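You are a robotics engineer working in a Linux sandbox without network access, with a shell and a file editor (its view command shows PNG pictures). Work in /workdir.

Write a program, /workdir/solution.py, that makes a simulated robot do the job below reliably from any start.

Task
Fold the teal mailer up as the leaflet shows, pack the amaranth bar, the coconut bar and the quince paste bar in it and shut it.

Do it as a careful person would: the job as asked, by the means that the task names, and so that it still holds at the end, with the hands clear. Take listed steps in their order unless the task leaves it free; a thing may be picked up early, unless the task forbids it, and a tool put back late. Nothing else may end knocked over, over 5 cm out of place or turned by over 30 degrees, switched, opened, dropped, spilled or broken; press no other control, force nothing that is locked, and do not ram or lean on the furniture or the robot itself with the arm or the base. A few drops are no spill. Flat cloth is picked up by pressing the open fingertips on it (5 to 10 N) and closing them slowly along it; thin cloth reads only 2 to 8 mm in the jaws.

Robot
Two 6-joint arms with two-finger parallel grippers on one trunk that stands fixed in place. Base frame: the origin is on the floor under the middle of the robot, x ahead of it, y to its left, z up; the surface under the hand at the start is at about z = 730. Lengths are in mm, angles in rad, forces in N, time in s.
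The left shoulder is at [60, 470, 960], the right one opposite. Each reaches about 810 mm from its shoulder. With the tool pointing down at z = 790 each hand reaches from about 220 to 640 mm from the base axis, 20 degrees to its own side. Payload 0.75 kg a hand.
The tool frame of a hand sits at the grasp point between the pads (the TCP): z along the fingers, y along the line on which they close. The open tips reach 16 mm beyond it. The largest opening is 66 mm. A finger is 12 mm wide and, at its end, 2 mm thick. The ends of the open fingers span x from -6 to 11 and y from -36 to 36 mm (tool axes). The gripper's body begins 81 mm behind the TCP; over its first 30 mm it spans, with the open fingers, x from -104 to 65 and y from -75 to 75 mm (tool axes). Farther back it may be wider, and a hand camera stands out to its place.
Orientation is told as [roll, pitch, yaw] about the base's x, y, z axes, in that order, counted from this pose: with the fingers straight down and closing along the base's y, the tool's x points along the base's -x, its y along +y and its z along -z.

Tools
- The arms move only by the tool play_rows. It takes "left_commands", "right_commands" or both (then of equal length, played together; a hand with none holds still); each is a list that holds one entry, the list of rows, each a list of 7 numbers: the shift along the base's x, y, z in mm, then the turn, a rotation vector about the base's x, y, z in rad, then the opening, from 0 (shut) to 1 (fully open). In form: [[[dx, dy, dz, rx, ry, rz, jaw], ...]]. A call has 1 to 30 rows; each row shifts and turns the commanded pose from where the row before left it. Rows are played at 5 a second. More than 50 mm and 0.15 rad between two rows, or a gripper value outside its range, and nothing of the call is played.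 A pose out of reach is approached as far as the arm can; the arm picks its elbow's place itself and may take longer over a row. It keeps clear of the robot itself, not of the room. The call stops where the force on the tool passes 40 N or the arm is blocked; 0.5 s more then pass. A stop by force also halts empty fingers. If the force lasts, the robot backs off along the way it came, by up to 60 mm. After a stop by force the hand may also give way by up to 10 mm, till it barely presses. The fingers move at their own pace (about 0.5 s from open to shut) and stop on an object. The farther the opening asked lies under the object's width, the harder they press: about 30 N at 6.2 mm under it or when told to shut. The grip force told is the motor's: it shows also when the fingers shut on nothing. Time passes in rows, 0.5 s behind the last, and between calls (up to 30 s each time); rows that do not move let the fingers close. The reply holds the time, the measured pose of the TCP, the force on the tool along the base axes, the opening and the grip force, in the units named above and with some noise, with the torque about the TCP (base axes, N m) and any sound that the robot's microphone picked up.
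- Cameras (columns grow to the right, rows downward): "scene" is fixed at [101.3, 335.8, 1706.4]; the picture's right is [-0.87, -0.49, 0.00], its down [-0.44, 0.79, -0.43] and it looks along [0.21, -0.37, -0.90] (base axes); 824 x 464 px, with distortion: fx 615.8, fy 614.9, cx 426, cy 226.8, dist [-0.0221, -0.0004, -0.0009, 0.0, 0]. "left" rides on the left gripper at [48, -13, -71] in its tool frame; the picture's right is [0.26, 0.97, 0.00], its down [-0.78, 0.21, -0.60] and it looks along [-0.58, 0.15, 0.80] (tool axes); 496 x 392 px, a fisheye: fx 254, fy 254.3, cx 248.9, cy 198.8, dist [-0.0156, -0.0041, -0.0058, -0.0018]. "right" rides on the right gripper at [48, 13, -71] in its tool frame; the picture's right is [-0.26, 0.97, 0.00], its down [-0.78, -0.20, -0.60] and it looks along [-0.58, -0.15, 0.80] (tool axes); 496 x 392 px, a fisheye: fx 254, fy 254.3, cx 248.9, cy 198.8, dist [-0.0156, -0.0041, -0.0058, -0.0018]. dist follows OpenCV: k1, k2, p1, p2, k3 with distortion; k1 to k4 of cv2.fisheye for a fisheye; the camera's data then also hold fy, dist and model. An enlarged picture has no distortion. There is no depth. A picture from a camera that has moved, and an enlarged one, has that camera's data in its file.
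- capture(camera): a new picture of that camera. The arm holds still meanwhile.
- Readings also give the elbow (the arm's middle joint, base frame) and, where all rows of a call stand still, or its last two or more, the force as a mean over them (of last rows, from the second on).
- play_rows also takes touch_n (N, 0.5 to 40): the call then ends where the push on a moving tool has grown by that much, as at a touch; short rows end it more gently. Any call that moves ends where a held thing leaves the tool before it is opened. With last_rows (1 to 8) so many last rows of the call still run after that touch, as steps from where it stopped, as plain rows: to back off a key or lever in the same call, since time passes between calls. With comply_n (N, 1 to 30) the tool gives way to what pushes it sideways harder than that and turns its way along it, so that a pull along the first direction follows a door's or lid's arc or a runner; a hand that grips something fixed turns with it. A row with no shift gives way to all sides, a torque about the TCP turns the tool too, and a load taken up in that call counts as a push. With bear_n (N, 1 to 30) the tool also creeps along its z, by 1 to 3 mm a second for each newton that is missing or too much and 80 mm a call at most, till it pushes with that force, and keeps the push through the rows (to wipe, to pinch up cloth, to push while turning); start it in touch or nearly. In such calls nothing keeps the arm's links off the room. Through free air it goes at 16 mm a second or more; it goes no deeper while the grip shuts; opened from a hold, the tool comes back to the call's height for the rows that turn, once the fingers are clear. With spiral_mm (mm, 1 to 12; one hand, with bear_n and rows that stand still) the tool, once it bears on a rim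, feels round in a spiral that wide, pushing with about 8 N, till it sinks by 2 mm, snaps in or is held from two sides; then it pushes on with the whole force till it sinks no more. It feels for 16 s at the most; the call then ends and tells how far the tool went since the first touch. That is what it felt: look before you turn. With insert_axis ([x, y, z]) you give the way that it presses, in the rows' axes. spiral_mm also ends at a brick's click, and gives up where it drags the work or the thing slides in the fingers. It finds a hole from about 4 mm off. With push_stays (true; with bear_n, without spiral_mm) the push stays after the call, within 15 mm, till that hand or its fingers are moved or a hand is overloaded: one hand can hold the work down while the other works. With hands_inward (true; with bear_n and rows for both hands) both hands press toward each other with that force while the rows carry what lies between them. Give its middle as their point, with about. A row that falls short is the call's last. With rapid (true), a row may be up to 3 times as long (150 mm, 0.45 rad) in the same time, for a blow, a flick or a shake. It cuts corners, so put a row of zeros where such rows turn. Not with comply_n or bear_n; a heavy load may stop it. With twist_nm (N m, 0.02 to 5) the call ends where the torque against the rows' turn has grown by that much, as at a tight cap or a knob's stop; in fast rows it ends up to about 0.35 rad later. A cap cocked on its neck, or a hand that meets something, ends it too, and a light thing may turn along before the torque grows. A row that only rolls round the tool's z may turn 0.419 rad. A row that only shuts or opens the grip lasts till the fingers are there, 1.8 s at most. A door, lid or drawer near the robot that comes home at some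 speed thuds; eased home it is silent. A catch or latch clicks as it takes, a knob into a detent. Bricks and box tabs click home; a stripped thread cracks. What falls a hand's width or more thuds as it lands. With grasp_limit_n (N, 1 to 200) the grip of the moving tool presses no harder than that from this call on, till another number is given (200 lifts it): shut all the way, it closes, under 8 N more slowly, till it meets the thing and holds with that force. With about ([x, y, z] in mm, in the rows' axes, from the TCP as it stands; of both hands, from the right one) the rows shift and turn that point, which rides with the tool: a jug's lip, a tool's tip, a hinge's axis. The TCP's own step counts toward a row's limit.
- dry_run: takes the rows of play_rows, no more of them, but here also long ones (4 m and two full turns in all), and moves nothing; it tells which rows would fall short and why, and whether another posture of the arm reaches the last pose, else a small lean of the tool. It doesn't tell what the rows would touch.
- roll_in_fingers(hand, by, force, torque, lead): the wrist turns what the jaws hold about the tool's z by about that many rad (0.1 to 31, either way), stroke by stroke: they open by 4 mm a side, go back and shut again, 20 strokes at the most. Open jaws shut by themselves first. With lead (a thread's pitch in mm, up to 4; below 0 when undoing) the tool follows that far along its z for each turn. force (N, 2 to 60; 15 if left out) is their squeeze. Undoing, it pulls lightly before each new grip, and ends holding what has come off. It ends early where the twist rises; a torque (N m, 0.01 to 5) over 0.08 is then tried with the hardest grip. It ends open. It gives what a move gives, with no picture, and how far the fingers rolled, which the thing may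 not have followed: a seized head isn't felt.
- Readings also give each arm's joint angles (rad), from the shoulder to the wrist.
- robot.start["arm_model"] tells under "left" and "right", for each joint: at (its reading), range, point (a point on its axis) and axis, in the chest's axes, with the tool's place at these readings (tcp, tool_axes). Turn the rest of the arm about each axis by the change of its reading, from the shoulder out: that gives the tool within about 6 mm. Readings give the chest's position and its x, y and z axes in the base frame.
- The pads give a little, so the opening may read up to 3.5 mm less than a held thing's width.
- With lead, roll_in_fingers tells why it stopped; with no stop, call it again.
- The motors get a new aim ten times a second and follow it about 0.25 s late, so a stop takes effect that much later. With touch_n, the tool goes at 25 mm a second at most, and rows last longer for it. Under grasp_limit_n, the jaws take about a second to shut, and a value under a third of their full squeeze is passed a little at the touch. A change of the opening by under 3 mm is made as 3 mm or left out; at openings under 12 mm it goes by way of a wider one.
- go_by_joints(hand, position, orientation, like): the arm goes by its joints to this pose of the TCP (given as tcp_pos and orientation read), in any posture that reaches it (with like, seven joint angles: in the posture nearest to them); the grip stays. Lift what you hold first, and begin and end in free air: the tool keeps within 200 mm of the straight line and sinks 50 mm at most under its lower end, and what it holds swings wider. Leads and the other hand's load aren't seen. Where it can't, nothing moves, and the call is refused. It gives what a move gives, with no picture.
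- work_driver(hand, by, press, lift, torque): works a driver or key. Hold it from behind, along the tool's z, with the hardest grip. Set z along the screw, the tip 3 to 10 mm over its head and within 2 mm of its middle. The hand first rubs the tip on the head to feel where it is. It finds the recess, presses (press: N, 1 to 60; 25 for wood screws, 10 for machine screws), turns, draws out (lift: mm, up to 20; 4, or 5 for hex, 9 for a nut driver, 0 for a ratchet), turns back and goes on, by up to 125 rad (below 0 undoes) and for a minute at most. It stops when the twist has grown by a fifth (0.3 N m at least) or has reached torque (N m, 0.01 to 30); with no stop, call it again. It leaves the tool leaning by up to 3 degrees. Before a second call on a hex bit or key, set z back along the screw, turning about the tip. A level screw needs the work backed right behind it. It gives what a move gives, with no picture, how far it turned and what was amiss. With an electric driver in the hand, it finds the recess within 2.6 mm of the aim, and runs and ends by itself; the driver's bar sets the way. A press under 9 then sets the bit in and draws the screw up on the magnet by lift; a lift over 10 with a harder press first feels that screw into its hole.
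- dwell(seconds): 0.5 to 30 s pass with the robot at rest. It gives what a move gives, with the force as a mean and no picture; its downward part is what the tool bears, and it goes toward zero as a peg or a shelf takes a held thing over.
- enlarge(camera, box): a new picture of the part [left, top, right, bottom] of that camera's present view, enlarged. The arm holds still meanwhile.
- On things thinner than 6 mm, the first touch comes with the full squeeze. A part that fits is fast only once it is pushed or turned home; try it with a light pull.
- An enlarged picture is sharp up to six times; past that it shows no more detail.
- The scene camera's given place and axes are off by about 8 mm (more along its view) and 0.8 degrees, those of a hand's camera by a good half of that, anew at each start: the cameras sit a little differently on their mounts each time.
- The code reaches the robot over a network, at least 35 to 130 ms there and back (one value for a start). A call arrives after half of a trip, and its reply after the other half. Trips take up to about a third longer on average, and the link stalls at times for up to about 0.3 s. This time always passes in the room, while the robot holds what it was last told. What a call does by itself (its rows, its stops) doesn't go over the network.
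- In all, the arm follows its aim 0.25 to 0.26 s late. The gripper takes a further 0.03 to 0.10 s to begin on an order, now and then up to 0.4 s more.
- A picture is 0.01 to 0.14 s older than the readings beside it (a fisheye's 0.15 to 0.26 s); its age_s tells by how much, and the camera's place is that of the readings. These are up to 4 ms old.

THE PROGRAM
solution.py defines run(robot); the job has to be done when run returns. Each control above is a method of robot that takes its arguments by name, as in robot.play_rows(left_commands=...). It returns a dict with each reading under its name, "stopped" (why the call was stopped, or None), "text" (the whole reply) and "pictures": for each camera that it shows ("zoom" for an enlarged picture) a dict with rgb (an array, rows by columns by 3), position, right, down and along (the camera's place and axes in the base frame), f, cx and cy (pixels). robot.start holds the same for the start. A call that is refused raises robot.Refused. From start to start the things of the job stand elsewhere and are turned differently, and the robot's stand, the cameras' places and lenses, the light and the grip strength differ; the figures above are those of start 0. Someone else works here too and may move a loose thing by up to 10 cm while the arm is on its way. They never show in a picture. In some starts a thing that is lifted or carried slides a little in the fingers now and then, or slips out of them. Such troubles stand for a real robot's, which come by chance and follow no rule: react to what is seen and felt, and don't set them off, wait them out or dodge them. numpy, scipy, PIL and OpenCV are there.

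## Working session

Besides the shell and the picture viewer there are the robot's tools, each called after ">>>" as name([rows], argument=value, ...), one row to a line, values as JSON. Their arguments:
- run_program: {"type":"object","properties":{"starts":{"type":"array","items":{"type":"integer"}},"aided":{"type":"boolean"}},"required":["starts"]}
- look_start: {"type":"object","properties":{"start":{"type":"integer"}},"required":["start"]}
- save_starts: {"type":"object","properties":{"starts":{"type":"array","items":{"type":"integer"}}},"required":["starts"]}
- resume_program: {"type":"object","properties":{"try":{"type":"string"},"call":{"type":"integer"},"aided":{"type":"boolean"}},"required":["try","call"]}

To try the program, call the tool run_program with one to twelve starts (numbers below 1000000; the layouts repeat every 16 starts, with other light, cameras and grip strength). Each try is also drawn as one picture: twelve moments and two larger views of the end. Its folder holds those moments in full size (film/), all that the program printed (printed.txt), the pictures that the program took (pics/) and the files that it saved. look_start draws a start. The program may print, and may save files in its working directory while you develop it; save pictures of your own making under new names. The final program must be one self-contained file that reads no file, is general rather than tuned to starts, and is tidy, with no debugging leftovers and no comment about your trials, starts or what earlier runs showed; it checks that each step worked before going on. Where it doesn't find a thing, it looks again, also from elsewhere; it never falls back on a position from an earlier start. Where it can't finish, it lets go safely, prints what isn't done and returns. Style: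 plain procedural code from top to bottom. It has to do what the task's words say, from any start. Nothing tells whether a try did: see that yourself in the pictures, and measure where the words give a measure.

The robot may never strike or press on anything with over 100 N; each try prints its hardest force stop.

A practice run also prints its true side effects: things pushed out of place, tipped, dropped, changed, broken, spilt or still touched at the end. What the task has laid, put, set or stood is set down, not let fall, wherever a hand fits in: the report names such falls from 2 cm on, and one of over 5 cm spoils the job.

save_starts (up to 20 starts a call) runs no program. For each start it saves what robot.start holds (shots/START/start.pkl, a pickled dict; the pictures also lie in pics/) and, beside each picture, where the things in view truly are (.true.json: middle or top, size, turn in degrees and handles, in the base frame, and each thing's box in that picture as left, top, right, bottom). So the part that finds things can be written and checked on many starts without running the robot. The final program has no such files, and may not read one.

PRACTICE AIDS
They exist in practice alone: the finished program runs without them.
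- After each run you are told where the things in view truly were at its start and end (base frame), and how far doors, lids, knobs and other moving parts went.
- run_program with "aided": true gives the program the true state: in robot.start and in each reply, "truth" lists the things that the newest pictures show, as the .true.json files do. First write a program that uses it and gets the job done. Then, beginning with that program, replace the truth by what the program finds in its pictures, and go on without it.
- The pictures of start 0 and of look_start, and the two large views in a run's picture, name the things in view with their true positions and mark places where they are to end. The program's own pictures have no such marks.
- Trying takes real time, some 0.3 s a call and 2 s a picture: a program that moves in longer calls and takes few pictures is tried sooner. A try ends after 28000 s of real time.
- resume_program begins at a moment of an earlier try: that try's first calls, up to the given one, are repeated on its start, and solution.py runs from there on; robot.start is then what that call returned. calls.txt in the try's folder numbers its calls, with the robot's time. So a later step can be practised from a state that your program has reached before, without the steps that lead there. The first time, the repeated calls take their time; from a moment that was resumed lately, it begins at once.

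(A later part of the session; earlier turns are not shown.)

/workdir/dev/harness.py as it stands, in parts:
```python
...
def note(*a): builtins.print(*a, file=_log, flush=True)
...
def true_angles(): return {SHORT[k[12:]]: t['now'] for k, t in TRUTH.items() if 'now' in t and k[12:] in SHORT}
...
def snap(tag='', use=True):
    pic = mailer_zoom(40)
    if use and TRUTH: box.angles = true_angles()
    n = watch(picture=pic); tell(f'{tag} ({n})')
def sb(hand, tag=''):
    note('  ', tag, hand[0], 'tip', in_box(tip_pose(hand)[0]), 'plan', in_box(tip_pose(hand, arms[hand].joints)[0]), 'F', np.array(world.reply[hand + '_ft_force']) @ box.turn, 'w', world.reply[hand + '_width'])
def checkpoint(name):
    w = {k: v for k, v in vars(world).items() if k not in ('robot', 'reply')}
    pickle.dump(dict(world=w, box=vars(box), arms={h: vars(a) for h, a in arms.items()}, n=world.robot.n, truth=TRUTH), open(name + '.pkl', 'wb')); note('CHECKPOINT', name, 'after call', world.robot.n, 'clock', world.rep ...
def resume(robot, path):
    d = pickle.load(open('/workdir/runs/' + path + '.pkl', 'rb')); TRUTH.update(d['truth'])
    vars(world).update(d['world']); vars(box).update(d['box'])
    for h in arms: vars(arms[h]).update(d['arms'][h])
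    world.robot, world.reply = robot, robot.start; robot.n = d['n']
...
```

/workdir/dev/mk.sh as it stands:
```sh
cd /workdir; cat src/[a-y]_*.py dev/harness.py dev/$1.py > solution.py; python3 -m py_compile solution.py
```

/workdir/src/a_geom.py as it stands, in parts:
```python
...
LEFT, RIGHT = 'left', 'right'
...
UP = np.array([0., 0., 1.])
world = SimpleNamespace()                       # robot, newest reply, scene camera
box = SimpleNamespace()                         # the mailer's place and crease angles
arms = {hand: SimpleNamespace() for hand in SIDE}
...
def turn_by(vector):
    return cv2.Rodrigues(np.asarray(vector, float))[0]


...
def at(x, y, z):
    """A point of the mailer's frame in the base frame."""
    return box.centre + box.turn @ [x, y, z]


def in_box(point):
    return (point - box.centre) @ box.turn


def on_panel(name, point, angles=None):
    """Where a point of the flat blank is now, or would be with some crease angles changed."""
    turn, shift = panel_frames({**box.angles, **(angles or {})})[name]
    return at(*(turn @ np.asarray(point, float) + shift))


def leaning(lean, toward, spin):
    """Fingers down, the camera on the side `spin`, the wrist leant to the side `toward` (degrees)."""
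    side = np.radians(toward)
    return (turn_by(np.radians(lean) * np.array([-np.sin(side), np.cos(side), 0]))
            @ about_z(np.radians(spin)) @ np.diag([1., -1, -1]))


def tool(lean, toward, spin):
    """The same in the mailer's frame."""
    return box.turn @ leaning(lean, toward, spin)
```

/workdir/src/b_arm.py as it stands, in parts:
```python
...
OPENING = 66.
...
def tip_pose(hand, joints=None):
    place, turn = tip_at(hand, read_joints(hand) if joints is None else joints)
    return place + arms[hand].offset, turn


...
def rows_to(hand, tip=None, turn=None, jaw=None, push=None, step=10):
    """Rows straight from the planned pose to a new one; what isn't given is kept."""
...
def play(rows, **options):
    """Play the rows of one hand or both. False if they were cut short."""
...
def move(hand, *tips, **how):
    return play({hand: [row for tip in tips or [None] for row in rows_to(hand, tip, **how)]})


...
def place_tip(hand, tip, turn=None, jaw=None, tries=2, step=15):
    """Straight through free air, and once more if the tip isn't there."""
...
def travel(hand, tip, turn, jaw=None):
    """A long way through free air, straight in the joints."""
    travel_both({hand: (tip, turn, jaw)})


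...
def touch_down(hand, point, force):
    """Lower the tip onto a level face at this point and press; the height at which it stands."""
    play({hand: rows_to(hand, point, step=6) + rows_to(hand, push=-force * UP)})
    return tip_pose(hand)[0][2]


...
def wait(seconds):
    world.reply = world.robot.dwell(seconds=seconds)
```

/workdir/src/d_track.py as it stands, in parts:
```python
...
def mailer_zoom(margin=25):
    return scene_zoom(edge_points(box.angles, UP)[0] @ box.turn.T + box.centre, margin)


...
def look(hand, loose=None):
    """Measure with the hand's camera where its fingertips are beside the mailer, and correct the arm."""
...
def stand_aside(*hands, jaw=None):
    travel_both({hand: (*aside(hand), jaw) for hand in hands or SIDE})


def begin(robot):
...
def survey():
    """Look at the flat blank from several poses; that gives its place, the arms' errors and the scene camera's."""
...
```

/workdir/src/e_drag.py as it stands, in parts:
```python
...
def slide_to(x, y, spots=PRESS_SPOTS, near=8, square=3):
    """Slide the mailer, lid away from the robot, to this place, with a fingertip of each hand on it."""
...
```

>>> run_program(starts=[6,15,22], aided=true)

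```text
start 6: the program ran to its end; ended at 70 s after 48 calls; force stops 0; side effects: gift box lid is still touched; picture: runs/021_start6/film.png
truly, at the start (base frame, mm): teal mailer middle [335.0, -59.0, 731.0], turned -71.0 degrees; amaranth bar middle [461.0, 186.0, 738.0], turned 88.0 degrees; teal mailer inside top [339.0, -57.0, 733.0], turned -71.0 degrees; coconut bar middle [308.0, 216.0, 738.0], turned -100.0 degrees; quince paste bar middle [589.0, 168.0, 738.0], turned 136.0 degrees; teal mailer right outer wall middle [372.0, -166.0, 731.0], turned to -0.0 degrees (shut 90.0, open 0.0); teal mailer front wall middle [259.0, -85.0, 731.0], turned to 0.0 degrees (shut 90.0, open 0.0); teal mailer right front ear middle [294.0, -181.0, 731.0], turned to -0.0 degrees (shut 90.0, open 0.0); teal mailer right wall top middle [383.0, -197.0, 731.0], turned to -0.0 degrees (shut 90.0, open 0.0); teal mailer back wall middle [412.0, -32.0, 731.0], turned to -0.0 degrees (shut 90.0, open 0.0); teal mailer right back ear middle [444.0, -130.0, 731.0], turned to 0.0 degrees (shut 90.0, open 0.0); teal mailer right inner wall middle [393.0, -227.0, 731.0], turned to -0.0 degrees (shut 90.0, open 0.0); teal mailer left outer wall middle [299.0, 48.0, 731.0], turned to -0.0 degrees (shut 90.0, open 0.0); teal mailer left front ear middle [227.0, 12.0, 731.0], turned to -0.0 degrees (shut 90.0, open 0.0); teal mailer left back ear middle [377.0, 64.0, 731.0], turned to 0.0 degrees (shut 90.0, open 0.0); teal mailer lid middle [487.0, -6.0, 731.0], turned to -0.0 degrees (shut 90.0, open 0.0)
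truly, at the end (base frame, mm): teal mailer middle [281.0, -55.0, 732.0], turned -89.0 degrees; amaranth bar middle [461.0, 186.0, 738.0], turned 88.0 degrees; teal mailer inside top [285.0, -55.0, 733.0], turned -89.0 degrees; coconut bar middle [308.0, 216.0, 738.0], turned -100.0 degrees; quince paste bar middle [589.0, 168.0, 738.0], turned 136.0 degrees; teal mailer lid middle [441.0, -52.0, 731.0], turned to 0.0 degrees (shut 90.0, open 0.0); teal mailer back wall middle [362.0, -54.0, 732.0], turned to -0.0 degrees (shut 90.0, open 0.0); teal mailer tuck flap middle [517.0, -51.0, 732.0], turned to 0.2 degrees (shut 90.0, open 0.0); teal mailer right lid wing middle [443.0, -146.0, 732.0], turned to 0.1 degrees (shut 90.0, open 0.0); teal mailer left lid wing middle [440.0, 41.0, 732.0], turned to 0.0 degrees (shut 90.0, open 0.0); teal mailer right back ear middle [362.0, -156.0, 732.0], turned to 0.0 degrees (shut 90.0, open 0.0); teal mailer left back ear middle [359.0, 49.0, 732.0], turned to 0.0 degrees (shut 90.0, open 0.0); teal mailer right outer wall middle [283.0, -168.0, 732.0], turned to 0.0 degrees (shut 90.0, open 0.0); teal mailer left outer wall middle [279.0, 58.0, 732.0], turned to 0.0 degrees (shut 90.0, open 0.0); teal mailer right wall top middle [283.0, -201.0, 732.0], turned to -0.0 degrees (shut 90.0, open 0.0); teal mailer left wall top middle [279.0, 91.0, 732.0], turned to -0.0 degrees (shut 90.0, open 0.0)
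truly, parts that move: teal mailer right outer wall turns from 90 (shut) to 0 (open) degrees: -0 at the start, -0 to -0 on the way, 0 at the end; teal mailer front wall turns from 90 (shut) to 0 (open) degrees: 0 at the start, 0 to 0 on the way, 0 at the end; teal mailer right front ear turns from 90 (shut) to 0 (open) degrees: -0 at the start, -0 to -0 on the way, 0 at the end; teal mailer right wall top turns from 90 (shut) to 0 (open) degrees: -0 at the start, -0.1 to -0 on the way, -0 at the end; teal mailer back wall turns from 90 (shut) to 0 (open) degrees: -0 at the start, -0 to -0 on the way, -0 at the end; teal mailer right back ear turns from 90 (shut) to 0 (open) degrees: 0 at the start, 0 to 0 on the way, 0 at the end; teal mailer right inner wall turns from 90 (shut) to 0 (open) degrees: -0 at the start, -0 to 0.1 on the way, 0 at the end; teal mailer left outer wall turns from 90 (shut) to 0 (open) degrees: -0 at the start, -0 to -0 on the way, 0 at the end

start 15: the program ran to its end; ended at 71 s after 48 calls; force stops 0; side effects: gift box lid is still touched; picture: runs/021_start15/film.png
truly, at the start (base frame, mm): teal mailer middle [295.0, -44.0, 731.0], turned -120.0 degrees; amaranth bar middle [446.0, 205.0, 738.0], turned -85.0 degrees; teal mailer inside top [299.0, -46.0, 733.0], turned -120.0 degrees; coconut bar middle [249.0, 225.0, 738.0], turned -98.0 degrees; quince paste bar middle [563.0, 185.0, 738.0], turned 134.0 degrees; teal mailer front wall middle [225.0, -5.0, 731.0], turned to 0.0 degrees (shut 90.0, open 0.0); teal mailer back wall middle [366.0, -85.0, 731.0], turned to -0.0 degrees (shut 90.0, open 0.0); teal mailer left outer wall middle [351.0, 54.0, 731.0], turned to -0.0 degrees (shut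 90.0, open 0.0); teal mailer left inner wall middle [383.0, 110.0, 731.0], turned to -0.0 degrees (shut 90.0, open 0.0); teal mailer left front ear middle [277.0, 84.0, 731.0], turned to -0.0 degrees (shut 90.0, open 0.0); teal mailer right outer wall middle [239.0, -143.0, 731.0], turned to -0.0 degrees (shut 90.0, open 0.0); teal mailer left back ear middle [415.0, 5.0, 731.0], turned to 0.0 degrees (shut 90.0, open 0.0); teal mailer right front ear middle [175.0, -94.0, 731.0], turned to -0.0 degrees (shut 90.0, open 0.0); teal mailer left wall top middle [368.0, 82.0, 731.0], turned to -0.0 degrees (shut 90.0, open 0.0); teal mailer right back ear middle [314.0, -173.0, 731.0], turned to 0.0 degrees (shut 90.0, open 0.0); teal mailer right wall top middle [223.0, -171.0, 731.0], turned to -0.0 degrees (shut 90.0, open 0.0)
truly, at the end (base frame, mm): teal mailer middle [280.0, -61.0, 732.0], turned -91.0 degrees; amaranth bar middle [446.0, 205.0, 738.0], turned -85.0 degrees; teal mailer inside top [284.0, -62.0, 733.0], turned -91.0 degrees; coconut bar middle [249.0, 225.0, 738.0], turned -98.0 degrees; quince paste bar middle [563.0, 185.0, 738.0], turned 134.0 degrees; teal mailer lid middle [440.0, -65.0, 731.0], turned to 0.0 degrees (shut 90.0, open 0.0); teal mailer back wall middle [361.0, -63.0, 732.0], turned to -0.0 degrees (shut 90.0, open 0.0); teal mailer right lid wing middle [439.0, -158.0, 732.0], turned to 0.1 degrees (shut 90.0, open 0.0); teal mailer tuck flap middle [516.0, -67.0, 732.0], turned to 0.1 degrees (shut 90.0, open 0.0); teal mailer left lid wing middle [443.0, 29.0, 732.0], turned to 0.0 degrees (shut 90.0, open 0.0); teal mailer right back ear middle [357.0, -166.0, 732.0], turned to 0.0 degrees (shut 90.0, open 0.0); teal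 mailer left back ear middle [362.0, 39.0, 732.0], turned to 0.0 degrees (shut 90.0, open 0.0); teal mailer right outer wall middle [278.0, -174.0, 732.0], turned to 0.0 degrees (shut 90.0, open 0.0); teal mailer left outer wall middle [282.0, 51.0, 732.0], turned to 0.0 degrees (shut 90.0, open 0.0); mailer leaflet middle [724.0, -13.0, 863.0], turned -91.0 degrees; teal mailer right wall top middle [277.0, -207.0, 732.0], turned to 0.0 degrees (shut 90.0, open 0.0)
truly, parts that move: teal mailer front wall turns from 90 (shut) to 0 (open) degrees: 0 at the start, 0 to 0 on the way, 0 at the end; teal mailer back wall turns from 90 (shut) to 0 (open) degrees: -0 at the start, -0 to -0 on the way, -0 at the end; teal mailer left outer wall turns from 90 (shut) to 0 (open) degrees: -0 at the start, -0 to -0 on the way, 0 at the end; teal mailer left inner wall turns from 90 (shut) to 0 (open) degrees: -0 at the start, -0 to 0.1 on the way, 0 at the end; teal mailer left front ear turns from 90 (shut) to 0 (open) degrees: -0 at the start, -0 to -0 on the way, 0 at the end; teal mailer right outer wall turns from 90 (shut) to 0 (open) degrees: -0 at the start, -0 to -0 on the way, 0 at the end; teal mailer left back ear turns from 90 (shut) to 0 (open) degrees: 0 at the start, 0 to 0 on the way, 0 at the end; teal mailer right front ear turns from 90 (shut) to 0 (open) degrees: -0 at the start, -0 to -0 on the way, -0 at the end

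start 22: the program ran to its end; ended at 66 s after 48 calls; force stops 0; side effects: gift box lid is still touched; picture: runs/021_start22/film.png
truly, at the start (base frame, mm): teal mailer middle [335.0, -59.0, 731.0], turned -71.0 degrees; amaranth bar middle [461.0, 186.0, 738.0], turned 88.0 degrees; teal mailer inside top [339.0, -57.0, 733.0], turned -71.0 degrees; coconut bar middle [308.0, 216.0, 738.0], turned -100.0 degrees; quince paste bar middle [589.0, 168.0, 738.0], turned 136.0 degrees; teal mailer front wall middle [259.0, -85.0, 731.0], turned to 0.0 degrees (shut 90.0, open 0.0); teal mailer back wall middle [412.0, -32.0, 731.0], turned to -0.0 degrees (shut 90.0, open 0.0); teal mailer right outer wall middle [372.0, -166.0, 731.0], turned to -0.0 degrees (shut 90.0, open 0.0); teal mailer right front ear middle [294.0, -181.0, 731.0], turned to -0.0 degrees (shut 90.0, open 0.0); teal mailer right back ear middle [444.0, -130.0, 731.0], turned to 0.0 degrees (shut 90.0, open 0.0); teal mailer right wall top middle [383.0, -197.0, 731.0], turned to -0.0 degrees (shut 90.0, open 0.0); teal mailer left outer wall middle [299.0, 48.0, 731.0], turned to -0.0 degrees (shut 90.0, open 0.0); teal mailer left front ear middle [227.0, 12.0, 731.0], turned to -0.0 degrees (shut 90.0, open 0.0); teal mailer left back ear middle [377.0, 64.0, 731.0], turned to 0.0 degrees (shut 90.0, open 0.0); teal mailer right inner wall middle [393.0, -227.0, 731.0], turned to -0.0 degrees (shut 90.0, open 0.0); teal mailer lid middle [487.0, -6.0, 731.0], turned to -0.0 degrees (shut 90.0, open 0.0)
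truly, at the end (base frame, mm): teal mailer middle [282.0, -55.0, 732.0], turned -89.0 degrees; amaranth bar middle [461.0, 186.0, 738.0], turned 88.0 degrees; teal mailer inside top [286.0, -55.0, 733.0], turned -89.0 degrees; coconut bar middle [308.0, 216.0, 738.0], turned -100.0 degrees; quince paste bar middle [589.0, 168.0, 738.0], turned 136.0 degrees; teal mailer lid middle [442.0, -52.0, 731.0], turned to 0.0 degrees (shut 90.0, open 0.0); teal mailer back wall middle [363.0, -54.0, 731.0], turned to -0.0 degrees (shut 90.0, open 0.0); teal mailer tuck flap middle [518.0, -50.0, 731.0], turned to 0.0 degrees (shut 90.0, open 0.0); teal mailer right lid wing middle [444.0, -145.0, 732.0], turned to 0.1 degrees (shut 90.0, open 0.0); teal mailer left lid wing middle [441.0, 41.0, 732.0], turned to 0.0 degrees (shut 90.0, open 0.0); teal mailer right back ear middle [364.0, -156.0, 732.0], turned to 0.0 degrees (shut 90.0, open 0.0); teal mailer left back ear middle [359.0, 49.0, 732.0], turned to 0.0 degrees (shut 90.0, open 0.0); teal mailer right outer wall middle [284.0, -168.0, 732.0], turned to 0.0 degrees (shut 90.0, open 0.0); teal mailer left outer wall middle [280.0, 58.0, 732.0], turned to 0.0 degrees (shut 90.0, open 0.0); teal mailer right wall top middle [285.0, -201.0, 732.0], turned to -0.0 degrees (shut 90.0, open 0.0); teal mailer left wall top middle [279.0, 91.0, 732.0], turned to -0.0 degrees (shut 90.0, open 0.0)
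truly, parts that move: teal mailer front wall turns from 90 (shut) to 0 (open) degrees: 0 at the start, 0 to 0 on the way, 0 at the end; teal mailer back wall turns from 90 (shut) to 0 (open) degrees: -0 at the start, -0 to -0 on the way, -0 at the end; teal mailer right outer wall turns from 90 (shut) to 0 (open) degrees: -0 at the start, -0 to -0 on the way, 0 at the end; teal mailer right front ear turns from 90 (shut) to 0 (open) degrees: -0 at the start, -0 to -0 on the way, 0 at the end; teal mailer right back ear turns from 90 (shut) to 0 (open) degrees: 0 at the start, 0 to 0 on the way, 0 at the end; teal mailer right wall top turns from 90 (shut) to 0 (open) degrees: -0 at the start, -0.1 to -0 on the way, -0 at the end; teal mailer left outer wall turns from 90 (shut) to 0 (open) degrees: -0 at the start, -0 to -0 on the way, 0 at the end; teal mailer left front ear turns from 90 (shut) to 0 (open) degrees: -0 at the start, -0 to -0 on the way, 0 at the end
```

```bash
cd /workdir; for d in runs/021*; do echo $d; head -1 $d/log.txt; grep -v survey $d/log.txt | tail -n +5 | grep -v "way end\|dragged [lr]\|aimed" | cut -c1-220; done
```

```text
runs/021_start15
/workdir/runs/021_start15
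[26 t=41] dragged | est [278.9 -63.6] -96.9  | true [278.0, -63.0] -96.0 0 
[34 t=50] dragged | est [283.3 -63.8] -91.1  | true [283.0, -63.0] -91.0 0 
CHECKPOINT c1 after call 34 clock 50.0
   hold l tip [ 20.1 154.4   1.2] plan [ 20.  155.    1.5] F [10.6  8.6 15.5] w 0.0
look right 49 [0.7 0.6 1.2] moved [0.2 1.9 0.8] offset [0. 0. 0.]
   table r tip [ 25.7 273.9  -1.4] plan [ 25.  273.9  -1.5] F [ 0.6 -0.4 13.1] w 0.0
   in r tip [ 27.9 267.7  -0.6] plan [ 25.  267.9  -1.5] F [-4.9 18.  -1.8] w 0.0
   up r tip [ 23.7 239.4  44.2] plan [ 25.  242.7  45.1] F [-4.   6.9 -1.7] w 0.0
[46 t=69] carried (188) | est [280.5 -62.3] -91.7  | true [280.0, -61.0] -91.0 0 
[48 t=71] released (190) | est [280.5 -62.2] -91.7  | true [280.0, -61.0] -91.0 0 
CHECKPOINT c2 after call 48 clock 70.6
runs/021_start22
/workdir/runs/021_start22
[26 t=38] dragged | est [301.8 -60.8] -86.1  | true [298.0, -59.0] -86.0 0 
[34 t=47] dragged | est [289.2 -59.4] -88.7  | true [285.0, -58.0] -89.0 0 
CHECKPOINT c1 after call 34 clock 46.7
   hold l tip [ 17.8 155.7   2. ] plan [ 20.  155.    1.5] F [11.6  7.  14.9] w 0.0
look right 41 [0.6 0.8 1.5] moved [ 3.7 -0.4  0.6] offset [0. 0. 0.]
   table r tip [ 25.  273.6  -0.5] plan [ 25.  273.9  -1.5] F [ 0.3 -0.7 12.4] w 0.0
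   in r tip [ 26.7 266.   -1.3] plan [ 25.  267.9  -1.5] F [-4.3 16.4 -1.8] w 0.0
   up r tip [ 21.8 238.   42. ] plan [ 25.  242.7  45.1] F [-5.2  9.2 -2.9] w 0.0
[46 t=65] carried (214) | est [285.9 -57.1] -89.0  | true [282.0, -55.0] -89.0 0 
[48 t=66] released (222) | est [286.  -57.1] -89.0  | true [282.0, -55.0] -89.0 0 
CHECKPOINT c2 after call 48 clock 66.2
runs/021_start6
/workdir/runs/021_start6
[26 t=40] dragged | est [307.5 -60.4] -85.2  | true [304.0, -58.0] -85.0 0 
[34 t=49] dragged | est [288.7 -58.9] -88.6  | true [285.0, -57.0] -88.0 0 
CHECKPOINT c1 after call 34 clock 49.3
   hold l tip [ 20.4 154.6   2.2] plan [ 20.  155.    1.5] F [10.8  9.5 14.5] w 0.0
look right 41 [0.8 0.8 1.5] moved [2.5 0.7 0.6] offset [0. 0. 0.]
   table r tip [ 25.4 274.1  -0.5] plan [ 25.  273.9  -1.5] F [-2.8  9.3 10.8] w 0.0
   in r tip [ 28.  267.2  -1.4] plan [ 25.  267.9  -1.5] F [-5.2 19.1 -0.5] w 0.0
   up r tip [ 24.5 238.9  39.7] plan [ 25.  242.7  45.1] F [-5.5  8.7 -2.6] w 0.0
[46 t=68] carried (232) | est [284.6 -57. ] -89.3  | true [281.0, -55.0] -89.0 0 
[48 t=70] released (241) | est [284.7 -57.1] -89.3  | true [281.0, -55.0] -89.0 0 
CHECKPOINT c2 after call 48 clock 70.0
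```

```bash
cd /workdir; cat >> dev/harness.py <<'E'
import os
START = int(os.getcwd().split('start')[-1].split('_')[0])
E
cat > dev/f2.py <<'E'

def toe(turn, jaw):
    corners = np.array([(x, y * (jaw * OPENING / 2 + .5), 0) for x in (-5, 5) for y in (-1, 1)]) @ turn.T
    weights = np.exp(-2 * corners[:, 2] + 2 * corners[:, 2].min())
    return weights @ corners / weights.sum()
def hold(hand, spot, turn, force=12):
    travel(hand, at(*spot, 45), turn, 0)
    place_tip(hand, at(*spot, 10), tries=1)
    touch_down(hand, at(*spot, 1.5), force); sb(hand, 'hold')
def carry(hand, name, edge, out, turn, jaw, top=60, N=6):
    edge, out = np.array([*edge, -1.5]), np.array([*out, 0.]); inward = -box.turn @ out; o = toe(turn, jaw)
    travel(hand, at(*(edge + 8 * out + 45 * UP)) - o, turn, jaw); look(hand)
    place_tip(hand, at(*(edge + 7 * out + 7 * UP)) - o)
    z = touch_down(hand, at(*(edge + 7 * out)) - o, 3) + o[2] - box.centre[2]; sb(hand, 'table')
    arms[hand].offset = arms[hand].offset - (z + 1.5) * UP
    move(hand, at(*edge) - o, push=N * inward - 2 * UP, step=4); sb(hand, 'in')
    for part in ((5, 10), np.arange(16, top + 1, 6)):
        rows = []
        for a in part:
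            rows += rows_to(hand, on_panel(name, edge, {name: a}) - o, push=inward * np.interp(a, [20, 50], [N, 2 if out[1] else N]))
        play({hand: rows}); sb(hand, 'up'); snap('carried')
    move(hand, on_panel(name, edge + 25 * out, {name: top}) - o, push=0 * UP); snap('released')
def body(robot):
    begin(robot); survey(); slide_to(287, -60); checkpoint('c1')
    stand_aside(RIGHT)
    v = START // 16 % 3
    if v == 0:
        hold(LEFT, (20, 135), tool(32, 215, -60), 9)
        turn = box.turn @ turn_by([-np.radians(8), 0, 0]) @ leaning(28, 0, 180)
        carry(RIGHT, 'tuck', (30, 262.9), (0, 1), turn, 1)
    else:
        hold(LEFT, (-55, 198), tool(30, 215, -60), 9)
        carry(RIGHT, 'tuck', (67.5, 237), (1, 0), tool(30 if v == 1 else 22, 0, -90), v - 1)
    checkpoint('c2')
E
sh dev/mk.sh f2
```

```text
(no output)
```

>>> run_program(starts=[15,31,47], aided=true)

```text
start 15: the program ran to its end; ended at 74 s after 50 calls; force stops 0; side effects: gift box lid is still touched; picture: runs/022_start15/film.png
truly, at the start (base frame, mm): teal mailer middle [295.0, -44.0, 731.0], turned -120.0 degrees; amaranth bar middle [446.0, 205.0, 738.0], turned -85.0 degrees; teal mailer inside top [299.0, -46.0, 733.0], turned -120.0 degrees; coconut bar middle [249.0, 225.0, 738.0], turned -98.0 degrees; quince paste bar middle [563.0, 185.0, 738.0], turned 134.0 degrees; teal mailer front wall middle [225.0, -5.0, 731.0], turned to 0.0 degrees (shut 90.0, open 0.0); teal mailer back wall middle [366.0, -85.0, 731.0], turned to -0.0 degrees (shut 90.0, open 0.0); teal mailer left outer wall middle [351.0, 54.0, 731.0], turned to -0.0 degrees (shut 90.0, open 0.0); teal mailer left inner wall middle [383.0, 110.0, 731.0], turned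 to -0.0 degrees (shut 90.0, open 0.0); teal mailer left front ear middle [277.0, 84.0, 731.0], turned to -0.0 degrees (shut 90.0, open 0.0); teal mailer right outer wall middle [239.0, -143.0, 731.0], turned to -0.0 degrees (shut 90.0, open 0.0); teal mailer left back ear middle [415.0, 5.0, 731.0], turned to 0.0 degrees (shut 90.0, open 0.0); teal mailer right front ear middle [175.0, -94.0, 731.0], turned to -0.0 degrees (shut 90.0, open 0.0); teal mailer left wall top middle [368.0, 82.0, 731.0], turned to -0.0 degrees (shut 90.0, open 0.0); teal mailer right back ear middle [314.0, -173.0, 731.0], turned to 0.0 degrees (shut 90.0, open 0.0); teal mailer right wall top middle [223.0, -171.0, 731.0], turned to -0.0 degrees (shut 90.0, open 0.0)
truly, at the end (base frame, mm): teal mailer middle [281.0, -58.0, 732.0], turned -92.0 degrees; amaranth bar middle [446.0, 205.0, 738.0], turned -85.0 degrees; teal mailer inside top [285.0, -58.0, 733.0], turned -92.0 degrees; coconut bar middle [249.0, 225.0, 738.0], turned -98.0 degrees; quince paste bar middle [563.0, 185.0, 738.0], turned 134.0 degrees; teal mailer lid middle [442.0, -64.0, 731.0], turned to 0.0 degrees (shut 90.0, open 0.0); teal mailer back wall middle [362.0, -61.0, 732.0], turned to -0.0 degrees (shut 90.0, open 0.0); teal mailer right lid wing middle [438.0, -157.0, 732.0], turned to 0.1 degrees (shut 90.0, open 0.0); teal mailer tuck flap middle [517.0, -66.0, 733.0], turned to 3.7 degrees (shut 90.0, open 0.0); teal mailer right back ear middle [357.0, -163.0, 732.0], turned to 0.1 degrees (shut 90.0, open 0.0); teal mailer left lid wing middle [445.0, 30.0, 732.0], turned to 0.0 degrees (shut 90.0, open 0.0); teal mailer left back ear middle [364.0, 42.0, 732.0], turned to 0.0 degrees (shut 90.0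, open 0.0); teal mailer right outer wall middle [277.0, -171.0, 732.0], turned to 0.0 degrees (shut 90.0, open 0.0); teal mailer left outer wall middle [285.0, 55.0, 732.0], turned to 0.0 degrees (shut 90.0, open 0.0); teal mailer right wall top middle [276.0, -204.0, 732.0], turned to 0.0 degrees (shut 90.0, open 0.0); teal mailer left wall top middle [286.0, 88.0, 732.0], turned to -0.0 degrees (shut 90.0, open 0.0)
truly, parts that move: teal mailer front wall turns from 90 (shut) to 0 (open) degrees: 0 at the start, 0 to 0 on the way, 0 at the end; teal mailer back wall turns from 90 (shut) to 0 (open) degrees: -0 at the start, -0 to -0 on the way, -0 at the end; teal mailer left outer wall turns from 90 (shut) to 0 (open) degrees: -0 at the start, -0 to -0 on the way, 0 at the end; teal mailer left inner wall turns from 90 (shut) to 0 (open) degrees: -0 at the start, -0 to 0.1 on the way, 0 at the end; teal mailer left front ear turns from 90 (shut) to 0 (open) degrees: -0 at the start, -0 to -0 on the way, 0 at the end; teal mailer right outer wall turns from 90 (shut) to 0 (open) degrees: -0 at the start, -0 to -0 on the way, 0 at the end; teal mailer left back ear turns from 90 (shut) to 0 (open) degrees: 0 at the start, 0 to 0 on the way, 0 at the end; teal mailer right front ear turns from 90 (shut) to 0 (open) degrees: -0 at the start, -0 to -0 on the way, -0 at the end

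start 31: the program ran to its end; ended at 69 s after 50 calls; force stops 0; side effects: gift box lid is still touched; picture: runs/022_start31/film.png
truly, at the start (base frame, mm): teal mailer middle [295.0, -45.0, 731.0], turned -120.0 degrees; amaranth bar middle [446.0, 204.0, 738.0], turned -85.0 degrees; teal mailer inside top [299.0, -47.0, 733.0], turned -120.0 degrees; coconut bar middle [249.0, 225.0, 738.0], turned -98.0 degrees; quince paste bar middle [563.0, 185.0, 738.0], turned 134.0 degrees; teal mailer back wall middle [366.0, -85.0, 731.0], turned to -0.0 degrees (shut 90.0, open 0.0); teal mailer right back ear middle [314.0, -173.0, 731.0], turned to 0.0 degrees (shut 90.0, open 0.0); teal mailer lid middle [435.0, -124.0, 731.0], turned to -0.0 degrees (shut 90.0, open 0.0); teal mailer left back ear middle [415.0, 5.0, 731.0], turned to 0.0 degrees (shut 90.0, open 0.0); teal mailer right outer wall middle [239.0, -143.0, 731.0], turned to -0.0 degrees (shut 90.0, open 0.0); teal mailer right lid wing middle [389.0, -205.0, 731.0], turned to 0.0 degrees (shut 90.0, open 0.0); teal mailer left lid wing middle [481.0, -43.0, 731.0], turned to 0.0 degrees (shut 90.0, open 0.0); teal mailer left outer wall middle [351.0, 54.0, 731.0], turned to -0.0 degrees (shut 90.0, open 0.0); teal mailer right wall top middle [223.0, -171.0, 731.0], turned to -0.0 degrees (shut 90.0, open 0.0); teal mailer front wall middle [225.0, -5.0, 731.0], turned to 0.0 degrees (shut 90.0, open 0.0); teal mailer tuck flap middle [500.0, -162.0, 731.0], turned to -0.0 degrees (shut 90.0, open 0.0)
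truly, at the end (base frame, mm): teal mailer middle [283.0, -63.0, 732.0], turned -90.0 degrees; amaranth bar middle [446.0, 204.0, 738.0], turned -85.0 degrees; teal mailer inside top [287.0, -63.0, 733.0], turned -90.0 degrees; coconut bar middle [249.0, 225.0, 738.0], turned -98.0 degrees; quince paste bar middle [563.0, 185.0, 738.0], turned 134.0 degrees; teal mailer left lid wing middle [443.0, 30.0, 731.0], turned to 0.0 degrees (shut 90.0, open 0.0); teal mailer lid middle [443.0, -63.0, 731.0], turned to -0.0 degrees (shut 90.0, open 0.0); teal mailer right lid wing middle [443.0, -156.0, 732.0], turned to 0.0 degrees (shut 90.0, open 0.0); teal mailer tuck flap middle [519.0, -63.0, 732.0], turned to 0.2 degrees (shut 90.0, open 0.0); teal mailer left back ear middle [362.0, 39.0, 732.0], turned to 0.0 degrees (shut 90.0, open 0.0); teal mailer back wall middle [364.0, -63.0, 732.0], turned to -0.0 degrees (shut 90.0, open 0.0); teal mailer right back ear middle [362.0, -166.0, 732.0], turned to 0.0 degrees (shut 90.0, open 0.0); teal mailer left outer wall middle [282.0, 50.0, 732.0], turned to 0.0 degrees (shut 90.0, open 0.0); teal mailer left wall top middle [282.0, 83.0, 732.0], turned to -0.1 degrees (shut 90.0, open 0.0); teal mailer left inner wall middle [282.0, 114.0, 732.0], turned to 0.1 degrees (shut 90.0, open 0.0); felt pen middle [711.0, -279.0, 737.0], turned 86.0 degrees
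truly, parts that move: teal mailer back wall turns from 90 (shut) to 0 (open) degrees: -0 at the start, -0 to -0 on the way, -0 at the end; teal mailer right back ear turns from 90 (shut) to 0 (open) degrees: 0 at the start, 0 to 0 on the way, 0 at the end; teal mailer lid turns from 90 (shut) to 0 (open) degrees: -0 at the start, -0 to -0 on the way, -0 at the end; teal mailer left back ear turns from 90 (shut) to 0 (open) degrees: 0 at the start, 0 to 0 on the way, 0 at the end; teal mailer right outer wall turns from 90 (shut) to 0 (open) degrees: -0 at the start, -0 to -0 on the way, -0 at the end; teal mailer right lid wing turns from 90 (shut) to 0 (open) degrees: 0 at the start, 0 to 0 on the way, 0 at the end; teal mailer left lid wing turns from 90 (shut) to 0 (open) degrees: 0 at the start, 0 to 0 on the way, 0 at the end; teal mailer left outer wall turns from 90 (shut) to 0 (open) degrees: -0 at the start, -0 to -0 on the way, 0 at the end

start 47: the program ran to its end; ended at 72 s after 50 calls; force stops 0; side effects: gift box lid is still touched; picture: runs/022_start47/film.png
truly, at the start (base frame, mm): teal mailer middle [295.0, -44.0, 731.0], turned -120.0 degrees; amaranth bar middle [446.0, 205.0, 738.0], turned -85.0 degrees; teal mailer inside top [299.0, -46.0, 733.0], turned -120.0 degrees; coconut bar middle [249.0, 225.0, 738.0], turned -98.0 degrees; quince paste bar middle [563.0, 185.0, 738.0], turned 134.0 degrees; teal mailer back wall middle [366.0, -85.0, 731.0], turned to -0.0 degrees (shut 90.0, open 0.0); teal mailer left back ear middle [415.0, 5.0, 731.0], turned to 0.0 degrees (shut 90.0, open 0.0); teal mailer lid middle [435.0, -124.0, 731.0], turned to -0.0 degrees (shut 90.0, open 0.0); teal mailer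 left outer wall middle [351.0, 54.0, 731.0], turned to -0.0 degrees (shut 90.0, open 0.0); teal mailer right back ear middle [314.0, -173.0, 731.0], turned to 0.0 degrees (shut 90.0, open 0.0); teal mailer left lid wing middle [481.0, -43.0, 731.0], turned to 0.0 degrees (shut 90.0, open 0.0); teal mailer front wall middle [225.0, -5.0, 731.0], turned to 0.0 degrees (shut 90.0, open 0.0); teal mailer left wall top middle [368.0, 82.0, 731.0], turned to -0.0 degrees (shut 90.0, open 0.0); teal mailer right outer wall middle [239.0, -143.0, 731.0], turned to -0.0 degrees (shut 90.0, open 0.0); teal mailer right lid wing middle [389.0, -205.0, 731.0], turned to 0.0 degrees (shut 90.0, open 0.0); teal mailer left front ear middle [277.0, 84.0, 731.0], turned to -0.0 degrees (shut 90.0, open 0.0)
truly, at the end (base frame, mm): teal mailer middle [281.0, -63.0, 732.0], turned -90.0 degrees; amaranth bar middle [446.0, 205.0, 738.0], turned -85.0 degrees; teal mailer inside top [285.0, -63.0, 733.0], turned -90.0 degrees; coconut bar middle [249.0, 225.0, 738.0], turned -98.0 degrees; quince paste bar middle [563.0, 185.0, 738.0], turned 134.0 degrees; teal mailer left lid wing middle [442.0, 30.0, 731.0], turned to 0.1 degrees (shut 90.0, open 0.0); teal mailer lid middle [442.0, -63.0, 731.0], turned to -0.0 degrees (shut 90.0, open 0.0); teal mailer tuck flap middle [517.0, -63.0, 732.0], turned to 1.2 degrees (shut 90.0, open 0.0); teal mailer right lid wing middle [442.0, -156.0, 732.0], turned to 0.0 degrees (shut 90.0, open 0.0); teal mailer left back ear middle [361.0, 40.0, 732.0], turned to 0.0 degrees (shut 90.0, open 0.0); teal mailer back wall middle [363.0, -63.0, 732.0], turned to -0.0 degrees (shut 90.0, open 0.0); teal mailer right back ear middle [361.0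, -165.0, 732.0], turned to 0.0 degrees (shut 90.0, open 0.0); teal mailer left outer wall middle [282.0, 50.0, 732.0], turned to 0.0 degrees (shut 90.0, open 0.0); teal mailer left wall top middle [282.0, 83.0, 732.0], turned to -0.0 degrees (shut 90.0, open 0.0); teal mailer left inner wall middle [282.0, 115.0, 732.0], turned to 0.0 degrees (shut 90.0, open 0.0); teal mailer right outer wall middle [281.0, -176.0, 732.0], turned to 0.0 degrees (shut 90.0, open 0.0)
truly, parts that move: teal mailer back wall turns from 90 (shut) to 0 (open) degrees: -0 at the start, -0 to -0 on the way, -0 at the end; teal mailer left back ear turns from 90 (shut) to 0 (open) degrees: 0 at the start, 0 to 0 on the way, 0 at the end; teal mailer lid turns from 90 (shut) to 0 (open) degrees: -0 at the start, -0 to -0 on the way, -0 at the end; teal mailer left outer wall turns from 90 (shut) to 0 (open) degrees: -0 at the start, -0 to -0 on the way, 0 at the end; teal mailer right back ear turns from 90 (shut) to 0 (open) degrees: 0 at the start, 0 to 0 on the way, 0 at the end; teal mailer left lid wing turns from 90 (shut) to 0 (open) degrees: 0 at the start, 0 to 0.1 on the way, 0.1 at the end; teal mailer front wall turns from 90 (shut) to 0 (open) degrees: 0 at the start, 0 to 0 on the way, 0 at the end; teal mailer left wall top turns from 90 (shut) to 0 (open) degrees: -0 at the start, -0.1 to -0 on the way, -0 at the end
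```

```bash
cd /workdir; cat > dev/lg.sh <<'E'
# usage: lg.sh RUNNO [from-pattern]
for d in /workdir/runs/$1*; do echo $d; awk -v p="${2:-CHECKPOINT c1}" 'f||index($0,p){f=1;print}' $d/log.txt | grep -v "way end\|dragged [lr]\|aimed" | cut -c1-250; grep -q "${2:-CHECKPOINT c1}" $d/log.txt || tail -n 8 $d/log.txt; done
E
sh dev/lg.sh 022
```

```text
/workdir/runs/022_start15
CHECKPOINT c1 after call 34 clock 49.8
   hold l tip [ 20.1 135.1   1.4] plan [ 20.  135.    1.5] F [ 8.5  7.4 13.5] w 0.0
look right 145 [0.5 0.2 0.5] moved [0.3 0.6 1.4] offset [0. 0. 0.]
   table r tip [ 25.9 238.    6.2] plan [ 25.6 237.1   5.5] F [-2.1  3.9  9.8] w 65.5
   in r tip [ 28.2 229.5   5.9] plan [ 25.6 230.1   5.5] F [-4.  14.7 -2.9] w 65.9
   up r tip [ 29.1 228.1  13.3] plan [ 25.6 229.5  14.7] F [-3.6 14.4 -4.1] w 65.9
[46 t=70] carried (213) | est [283.2 -59.9] -91.7 tuck=8 | true [283.0, -59.0] -91.0 0 tuck=8
   up r tip [ 26.1 202.1  48.8] plan [ 25.9 206.4  51.1] F [-4.3  5.8 -3. ] w 65.9
[48 t=72] carried (209) | est [281.8 -58.6] -92.6 tuck=4 | true [281.0, -58.0] -92.0 0 tuck=4
[50 t=74] released (220) | est [281.8 -58.6] -92.6 tuck=4 | true [281.0, -58.0] -92.0 0 tuck=4
CHECKPOINT c2 after call 50 clock 73.7
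/workdir/runs/022_start31
CHECKPOINT c1 after call 34 clock 48.2
   hold l tip [-55.2 197.7   0.1] plan [-55.  198.    1.5] F [ 6.1  7.7 12.6] w 0.0
look right 58 [0.4 0.8 0.9] moved [0.4 1.2 0.3] offset [0. 0. 0.]
   table r tip [ 74.9 237.7  -1.6] plan [ 74.3 237.   -1.4] F [-1.2  2.9 13.5] w 0.0
   in r tip [ 67.  237.4  -1. ] plan [ 67.3 237.   -1.4] F [10.  -4.4  4.8] w 0.0
   up r tip [ 60.5 231.1   4. ] plan [ 67.3 236.9   3.3] F [-1.9  4.3 -3.2] w 0.0
[46 t=65] carried (235) | est [283.1 -62.5] -90.5  | true [283.0, -63.0] -90.0 0 
   up r tip [ 59.7 222.5  23.1] plan [ 67.3 225.6  22.2] F [-2.8  6.6 -2.3] w 0.0
[48 t=67] carried (241) | est [283.1 -62.4] -90.5  | true [283.0, -63.0] -90.0 0 
[50 t=68] released (237) | est [283.  -62.6] -90.5  | true [283.0, -63.0] -90.0 0 
CHECKPOINT c2 after call 50 clock 68.4
/workdir/runs/022_start47
CHECKPOINT c1 after call 34 clock 50.5
   hold l tip [-54.4 197.8   0.9] plan [-55.  198.    1.5] F [ 7.5  8.1 12.2] w 0.0
look right 60 [0.8 1.2 0.8] moved [0.9 1.7 0.4] offset [0. 0. 0.]
   table r tip [ 44.4 236.6  11.1] plan [ 43.4 237.   11. ] F [ 1.  -0.1  9.9] w 65.5
   in r tip [ 35.  236.6  11.3] plan [ 36.4 237.   11. ] F [10.8 -7.2  5.8] w 66.0
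   up r tip [ 27.6 232.4  18.1] plan [ 36.4 236.9  15.8] F [-4.   7.5 -2.6] w 66.0
[46 t=68] carried (245) | est [282.  -62.3] -90.9  | true [281.0, -63.0] -90.0 0 
   up r tip [ 29.8 223.9  36.9] plan [ 36.4 225.7  34.7] F [-2.9  7.6 -1.1] w 66.0
[48 t=71] carried (247) | est [282.  -62.4] -90.9  | true [281.0, -63.0] -90.0 0 
[50 t=72] released (258) | est [281.9 -62.4] -90.9  | true [281.0, -63.0] -90.0 0 
CHECKPOINT c2 after call 50 clock 72.1
```

```bash
cd /workdir; cat > dev/f3.py <<'E'

def toe(turn, jaw):
    corners = np.array([(x, y * (jaw * OPENING / 2 + .5), 0) for x in (-5, 5) for y in (-1, 1)]) @ turn.T
    weights = np.exp(-2 * corners[:, 2] + 2 * corners[:, 2].min())
    return weights @ corners / weights.sum()
def hold(hand, spot, turn, force=12):
    travel(hand, at(*spot, 45), turn, 0)
    place_tip(hand, at(*spot, 10), tries=1)
    touch_down(hand, at(*spot, 1.5), force); sb(hand, 'hold')
def body(robot):
    resume(robot, '022_start15/c1')
    stand_aside(RIGHT)
    hold(LEFT, (20, 135), tool(32, 215, -60), 9)
    hand, name, jaw = RIGHT, 'tuck', 1
    turn = box.turn @ turn_by([-np.radians(8), 0, 0]) @ leaning(28, 0, 180)
    edge, out = np.array([30, 262.9, -1.5]), np.array([0, 1, 0.]); inward = -box.turn @ out; o = toe(turn, jaw)
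    def st(tag):
        mailer_zoom(40); a = true_angles(); m = TRUTH['gift box tuck flap'] if 'gift box tuck flap' in TRUTH else TRUTH['teal mailer tuck flap']
        p = in_box(tip_pose(hand)[0] + o)
        note(tag, f't={world.reply["clock"]:.1f} toe', p, 'F', np.array(world.reply[hand + '_ft_force']) @ box.turn, 'tuck', a['tuck'], 'lift %.1f' % (52.9 * np.sin(np.radians(a['tuck']))), m['centre'])
    travel(hand, at(*(edge + 8 * out + 45 * UP)) - o, turn, jaw); look(hand)
    for N in (0.5, 2, 4, 8):
        place_tip(hand, at(*(edge + 7 * out + 7 * UP)) - o)
        z = touch_down(hand, at(*(edge + 7 * out)) - o, 2) + o[2] - box.centre[2]
        arms[hand].offset = arms[hand].offset - (z + 1.5) * UP
        move(hand, at(*edge) - o, push=N * inward - 1 * UP, step=4); st(f'N={N} in')
        move(hand, on_panel(name, edge, {name: 8}) - o, push=N * inward); st('   up')
        for _ in range(3):
            wait(1.5); st('     ')
        move(hand, on_panel(name, edge + 10 * out, {name: 8}) - o, push=0 * UP); snap()
E
sh dev/mk.sh f3
```

```text
(no output)
```

>>> resume_program(try="022_start15", call=34, aided=true)

```text
start 15: the program ran to its end; ended at 116 s after 66 calls; force stops 0; side effects: gift box lid is still touched; picture: runs/023_start15/film.png
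truly, at the start (base frame, mm): teal mailer middle [295.0, -44.0, 731.0], turned -120.0 degrees; amaranth bar middle [446.0, 205.0, 738.0], turned -85.0 degrees; teal mailer inside top [299.0, -46.0, 733.0], turned -120.0 degrees; coconut bar middle [249.0, 225.0, 738.0], turned -98.0 degrees; quince paste bar middle [563.0, 185.0, 738.0], turned 134.0 degrees; teal mailer front wall middle [225.0, -5.0, 731.0], turned to 0.0 degrees (shut 90.0, open 0.0); teal mailer back wall middle [366.0, -85.0, 731.0], turned to -0.0 degrees (shut 90.0, open 0.0); teal mailer left outer wall middle [351.0, 54.0, 731.0], turned to -0.0 degrees (shut 90.0, open 0.0); teal mailer left inner wall middle [383.0, 110.0, 731.0], turned to -0.0 degrees (shut 90.0, open 0.0); teal mailer left front ear middle [277.0, 84.0, 731.0], turned to -0.0 degrees (shut 90.0, open 0.0); teal mailer right outer wall middle [239.0, -143.0, 731.0], turned to -0.0 degrees (shut 90.0, open 0.0); teal mailer left back ear middle [415.0, 5.0, 731.0], turned to 0.0 degrees (shut 90.0, open 0.0); teal mailer right front ear middle [175.0, -94.0, 731.0], turned to -0.0 degrees (shut 90.0, open 0.0); teal mailer left wall top middle [368.0, 82.0, 731.0], turned to -0.0 degrees (shut 90.0, open 0.0); teal mailer right back ear middle [314.0, -173.0, 731.0], turned to 0.0 degrees (shut 90.0, open 0.0); teal mailer right wall top middle [223.0, -171.0, 731.0], turned to -0.0 degrees (shut 90.0, open 0.0)
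truly, at the end (base frame, mm): teal mailer middle [280.0, -55.0, 732.0], turned -93.0 degrees; amaranth bar middle [446.0, 205.0, 738.0], turned -85.0 degrees; teal mailer inside top [284.0, -56.0, 733.0], turned -93.0 degrees; coconut bar middle [249.0, 225.0, 738.0], turned -98.0 degrees; quince paste bar middle [563.0, 185.0, 738.0], turned 134.0 degrees; teal mailer lid middle [440.0, -64.0, 731.0], turned to 0.0 degrees (shut 90.0, open 0.0); teal mailer tuck flap middle [516.0, -68.0, 731.0], turned to -0.0 degrees (shut 90.0, open 0.0); teal mailer back wall middle [361.0, -60.0, 731.0], turned to -0.0 degrees (shut 90.0, open 0.0); teal mailer right lid wing middle [436.0, -157.0, 732.0], turned to 0.1 degrees (shut 90.0, open 0.0); teal mailer right back ear middle [354.0, -162.0, 732.0], turned to 0.0 degrees (shut 90.0, open 0.0); teal mailer left lid wing middle [446.0, 29.0, 732.0], turned to 0.0 degrees (shut 90.0, open 0.0); teal mailer left back ear middle [365.0, 43.0, 732.0], turned to 0.0 degrees (shut 90.0, open 0.0); teal mailer right outer wall middle [274.0, -168.0, 732.0], turned to 0.0 degrees (shut 90.0, open 0.0); teal mailer left outer wall middle [286.0, 57.0, 732.0], turned to 0.0 degrees (shut 90.0, open 0.0); teal mailer right wall top middle [272.0, -201.0, 732.0], turned to 0.0 degrees (shut 90.0, open 0.0); teal mailer left wall top middle [288.0, 90.0, 732.0], turned to -0.0 degrees (shut 90.0, open 0.0)
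truly, parts that move: teal mailer front wall turns from 90 (shut) to 0 (open) degrees: 0 at the start, 0 to 0 on the way, 0 at the end; teal mailer back wall turns from 90 (shut) to 0 (open) degrees: -0 at the start, -0 to -0 on the way, -0 at the end; teal mailer left outer wall turns from 90 (shut) to 0 (open) degrees: -0 at the start, -0 to -0 on the way, 0 at the end; teal mailer left inner wall turns from 90 (shut) to 0 (open) degrees: -0 at the start, -0 to 0.1 on the way, 0 at the end; teal mailer left front ear turns from 90 (shut) to 0 (open) degrees: -0 at the start, -0 to -0 on the way, 0 at the end; teal mailer right outer wall turns from 90 (shut) to 0 (open) degrees: -0 at the start, -0 to -0 on the way, 0 at the end; teal mailer left back ear turns from 90 (shut) to 0 (open) degrees: 0 at the start, 0 to 0 on the way, 0 at the end; teal mailer right front ear turns from 90 (shut) to 0 (open) degrees: -0 at the start, -0 to -0 on the way, -0 at the end
```

```bash
cd /workdir; sh dev/lg.sh 023 hold
```

```text
/workdir/runs/023_start15
   hold l tip [ 19.8 134.9   1.3] plan [ 20.  135.    1.5] F [ 3.7  2.2 14.8] w 0.0
look right 150 [0.5 0.2 0.5] moved [0.6 1.2 0.9] offset [0. 0. 0.]
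N=0.5 in t=68.9 toe [ 31.4 263.9  -0.8] F [-4.1  9.5 -1.8] tuck 0.0 lift 0.0 [520.0, -62.0, 731.0]
   up t=69.9 toe [ 31.7 263.4   5.8] F [-5.6 10.5 -3.6] tuck 7.0 lift 6.4 [520.0, -62.0, 735.0]
      t=72.1 toe [ 32.3 262.9   6.2] F [-4.1  8.8 -3.7] tuck 7.3 lift 6.7 [519.0, -63.0, 735.0]
      t=74.4 toe [ 32.4 262.8   6.6] F [-3.   8.6 -3.3] tuck 7.6 lift 7.0 [519.0, -63.0, 735.0]
      t=76.6 toe [ 32.4 262.5   6.9] F [-2.2  6.4 -3.7] tuck 7.6 lift 7.0 [519.0, -63.0, 735.0]
[55 t=78]  (214) | est [283.9 -59.9] -91.3  | true [283.0, -59.0] -91.0 0 
N=2 in t=81.9 toe [ 30.5 263.9  -0.5] F [-6.5 11.6 -3.8] tuck 0.9 lift 0.8 [519.0, -63.0, 732.0]
   up t=82.8 toe [ 31.2 263.3   5.4] F [-5.4 11.6 -4.9] tuck 7.1 lift 6.5 [519.0, -63.0, 735.0]
      t=85.1 toe [ 31.5 263.    5.7] F [-5.3  9.9 -5. ] tuck 7.4 lift 6.8 [519.0, -63.0, 735.0]
      t=87.3 toe [ 31.8 263.    6.2] F [-4.8  9.5 -4.4] tuck 7.7 lift 7.1 [519.0, -63.0, 735.0]
      t=89.5 toe [ 31.9 262.8   6.5] F [-3.4  9.8 -3.5] tuck 8.1 lift 7.5 [518.0, -64.0, 735.0]
[70 t=90]  (211) | est [283.3 -59. ] -91.8  | true [283.0, -58.0] -91.0 0 
N=4 in t=94.6 toe [ 31.2 263.9  -1.3] F [-4.2 13.  -2.6] tuck 0.2 lift 0.2 [519.0, -64.0, 732.0]
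   up t=95.5 toe [ 31.9 263.4   5.8] F [-4.1 12.7 -4.2] tuck 7.5 lift 6.9 [518.0, -64.0, 735.0]
      t=97.8 toe [ 33.  262.5   7. ] F [-4.6 13.2 -3.6] tuck 8.9 lift 8.2 [518.0, -65.0, 736.0]
      t=100.0 toe [ 33.2 262.4   7.3] F [-4.  12.1 -4.1] tuck 9.2 lift 8.5 [517.0, -65.0, 736.0]
      t=102.2 toe [ 33.3 262.3   7.5] F [-2.3 10.4 -3.9] tuck 9.5 lift 8.7 [517.0, -65.0, 736.0]
[85 t=103]  (211) | est [282.5 -57.7] -92.5  | true [282.0, -57.0] -92.0 0 
N=8 in t=107.3 toe [ 31.7 262.8  -0.3] F [-6.  16.9 -3.1] tuck 0.7 lift 0.6 [517.0, -66.0, 732.0]
   up t=108.2 toe [ 33.  261.9   6. ] F [-4.1 15.6 -3.5] tuck 7.8 lift 7.2 [516.0, -67.0, 735.0]
      t=110.5 toe [ 33.3 261.6   6.4] F [-2.8 14.1 -4.1] tuck 8.0 lift 7.4 [516.0, -68.0, 735.0]
      t=112.7 toe [ 33.4 261.5   6.7] F [-4.  12.7 -4.1] tuck 8.3 lift 7.6 [516.0, -68.0, 735.0]
      t=115.0 toe [ 33.6 261.3   7.1] F [-2.6 12.9 -3.1] tuck 8.6 lift 7.9 [516.0, -68.0, 735.0]
[100 t=116]  (215) | est [280.8 -56.1] -93.5  | true [280.0, -55.0] -93.0 0 
```

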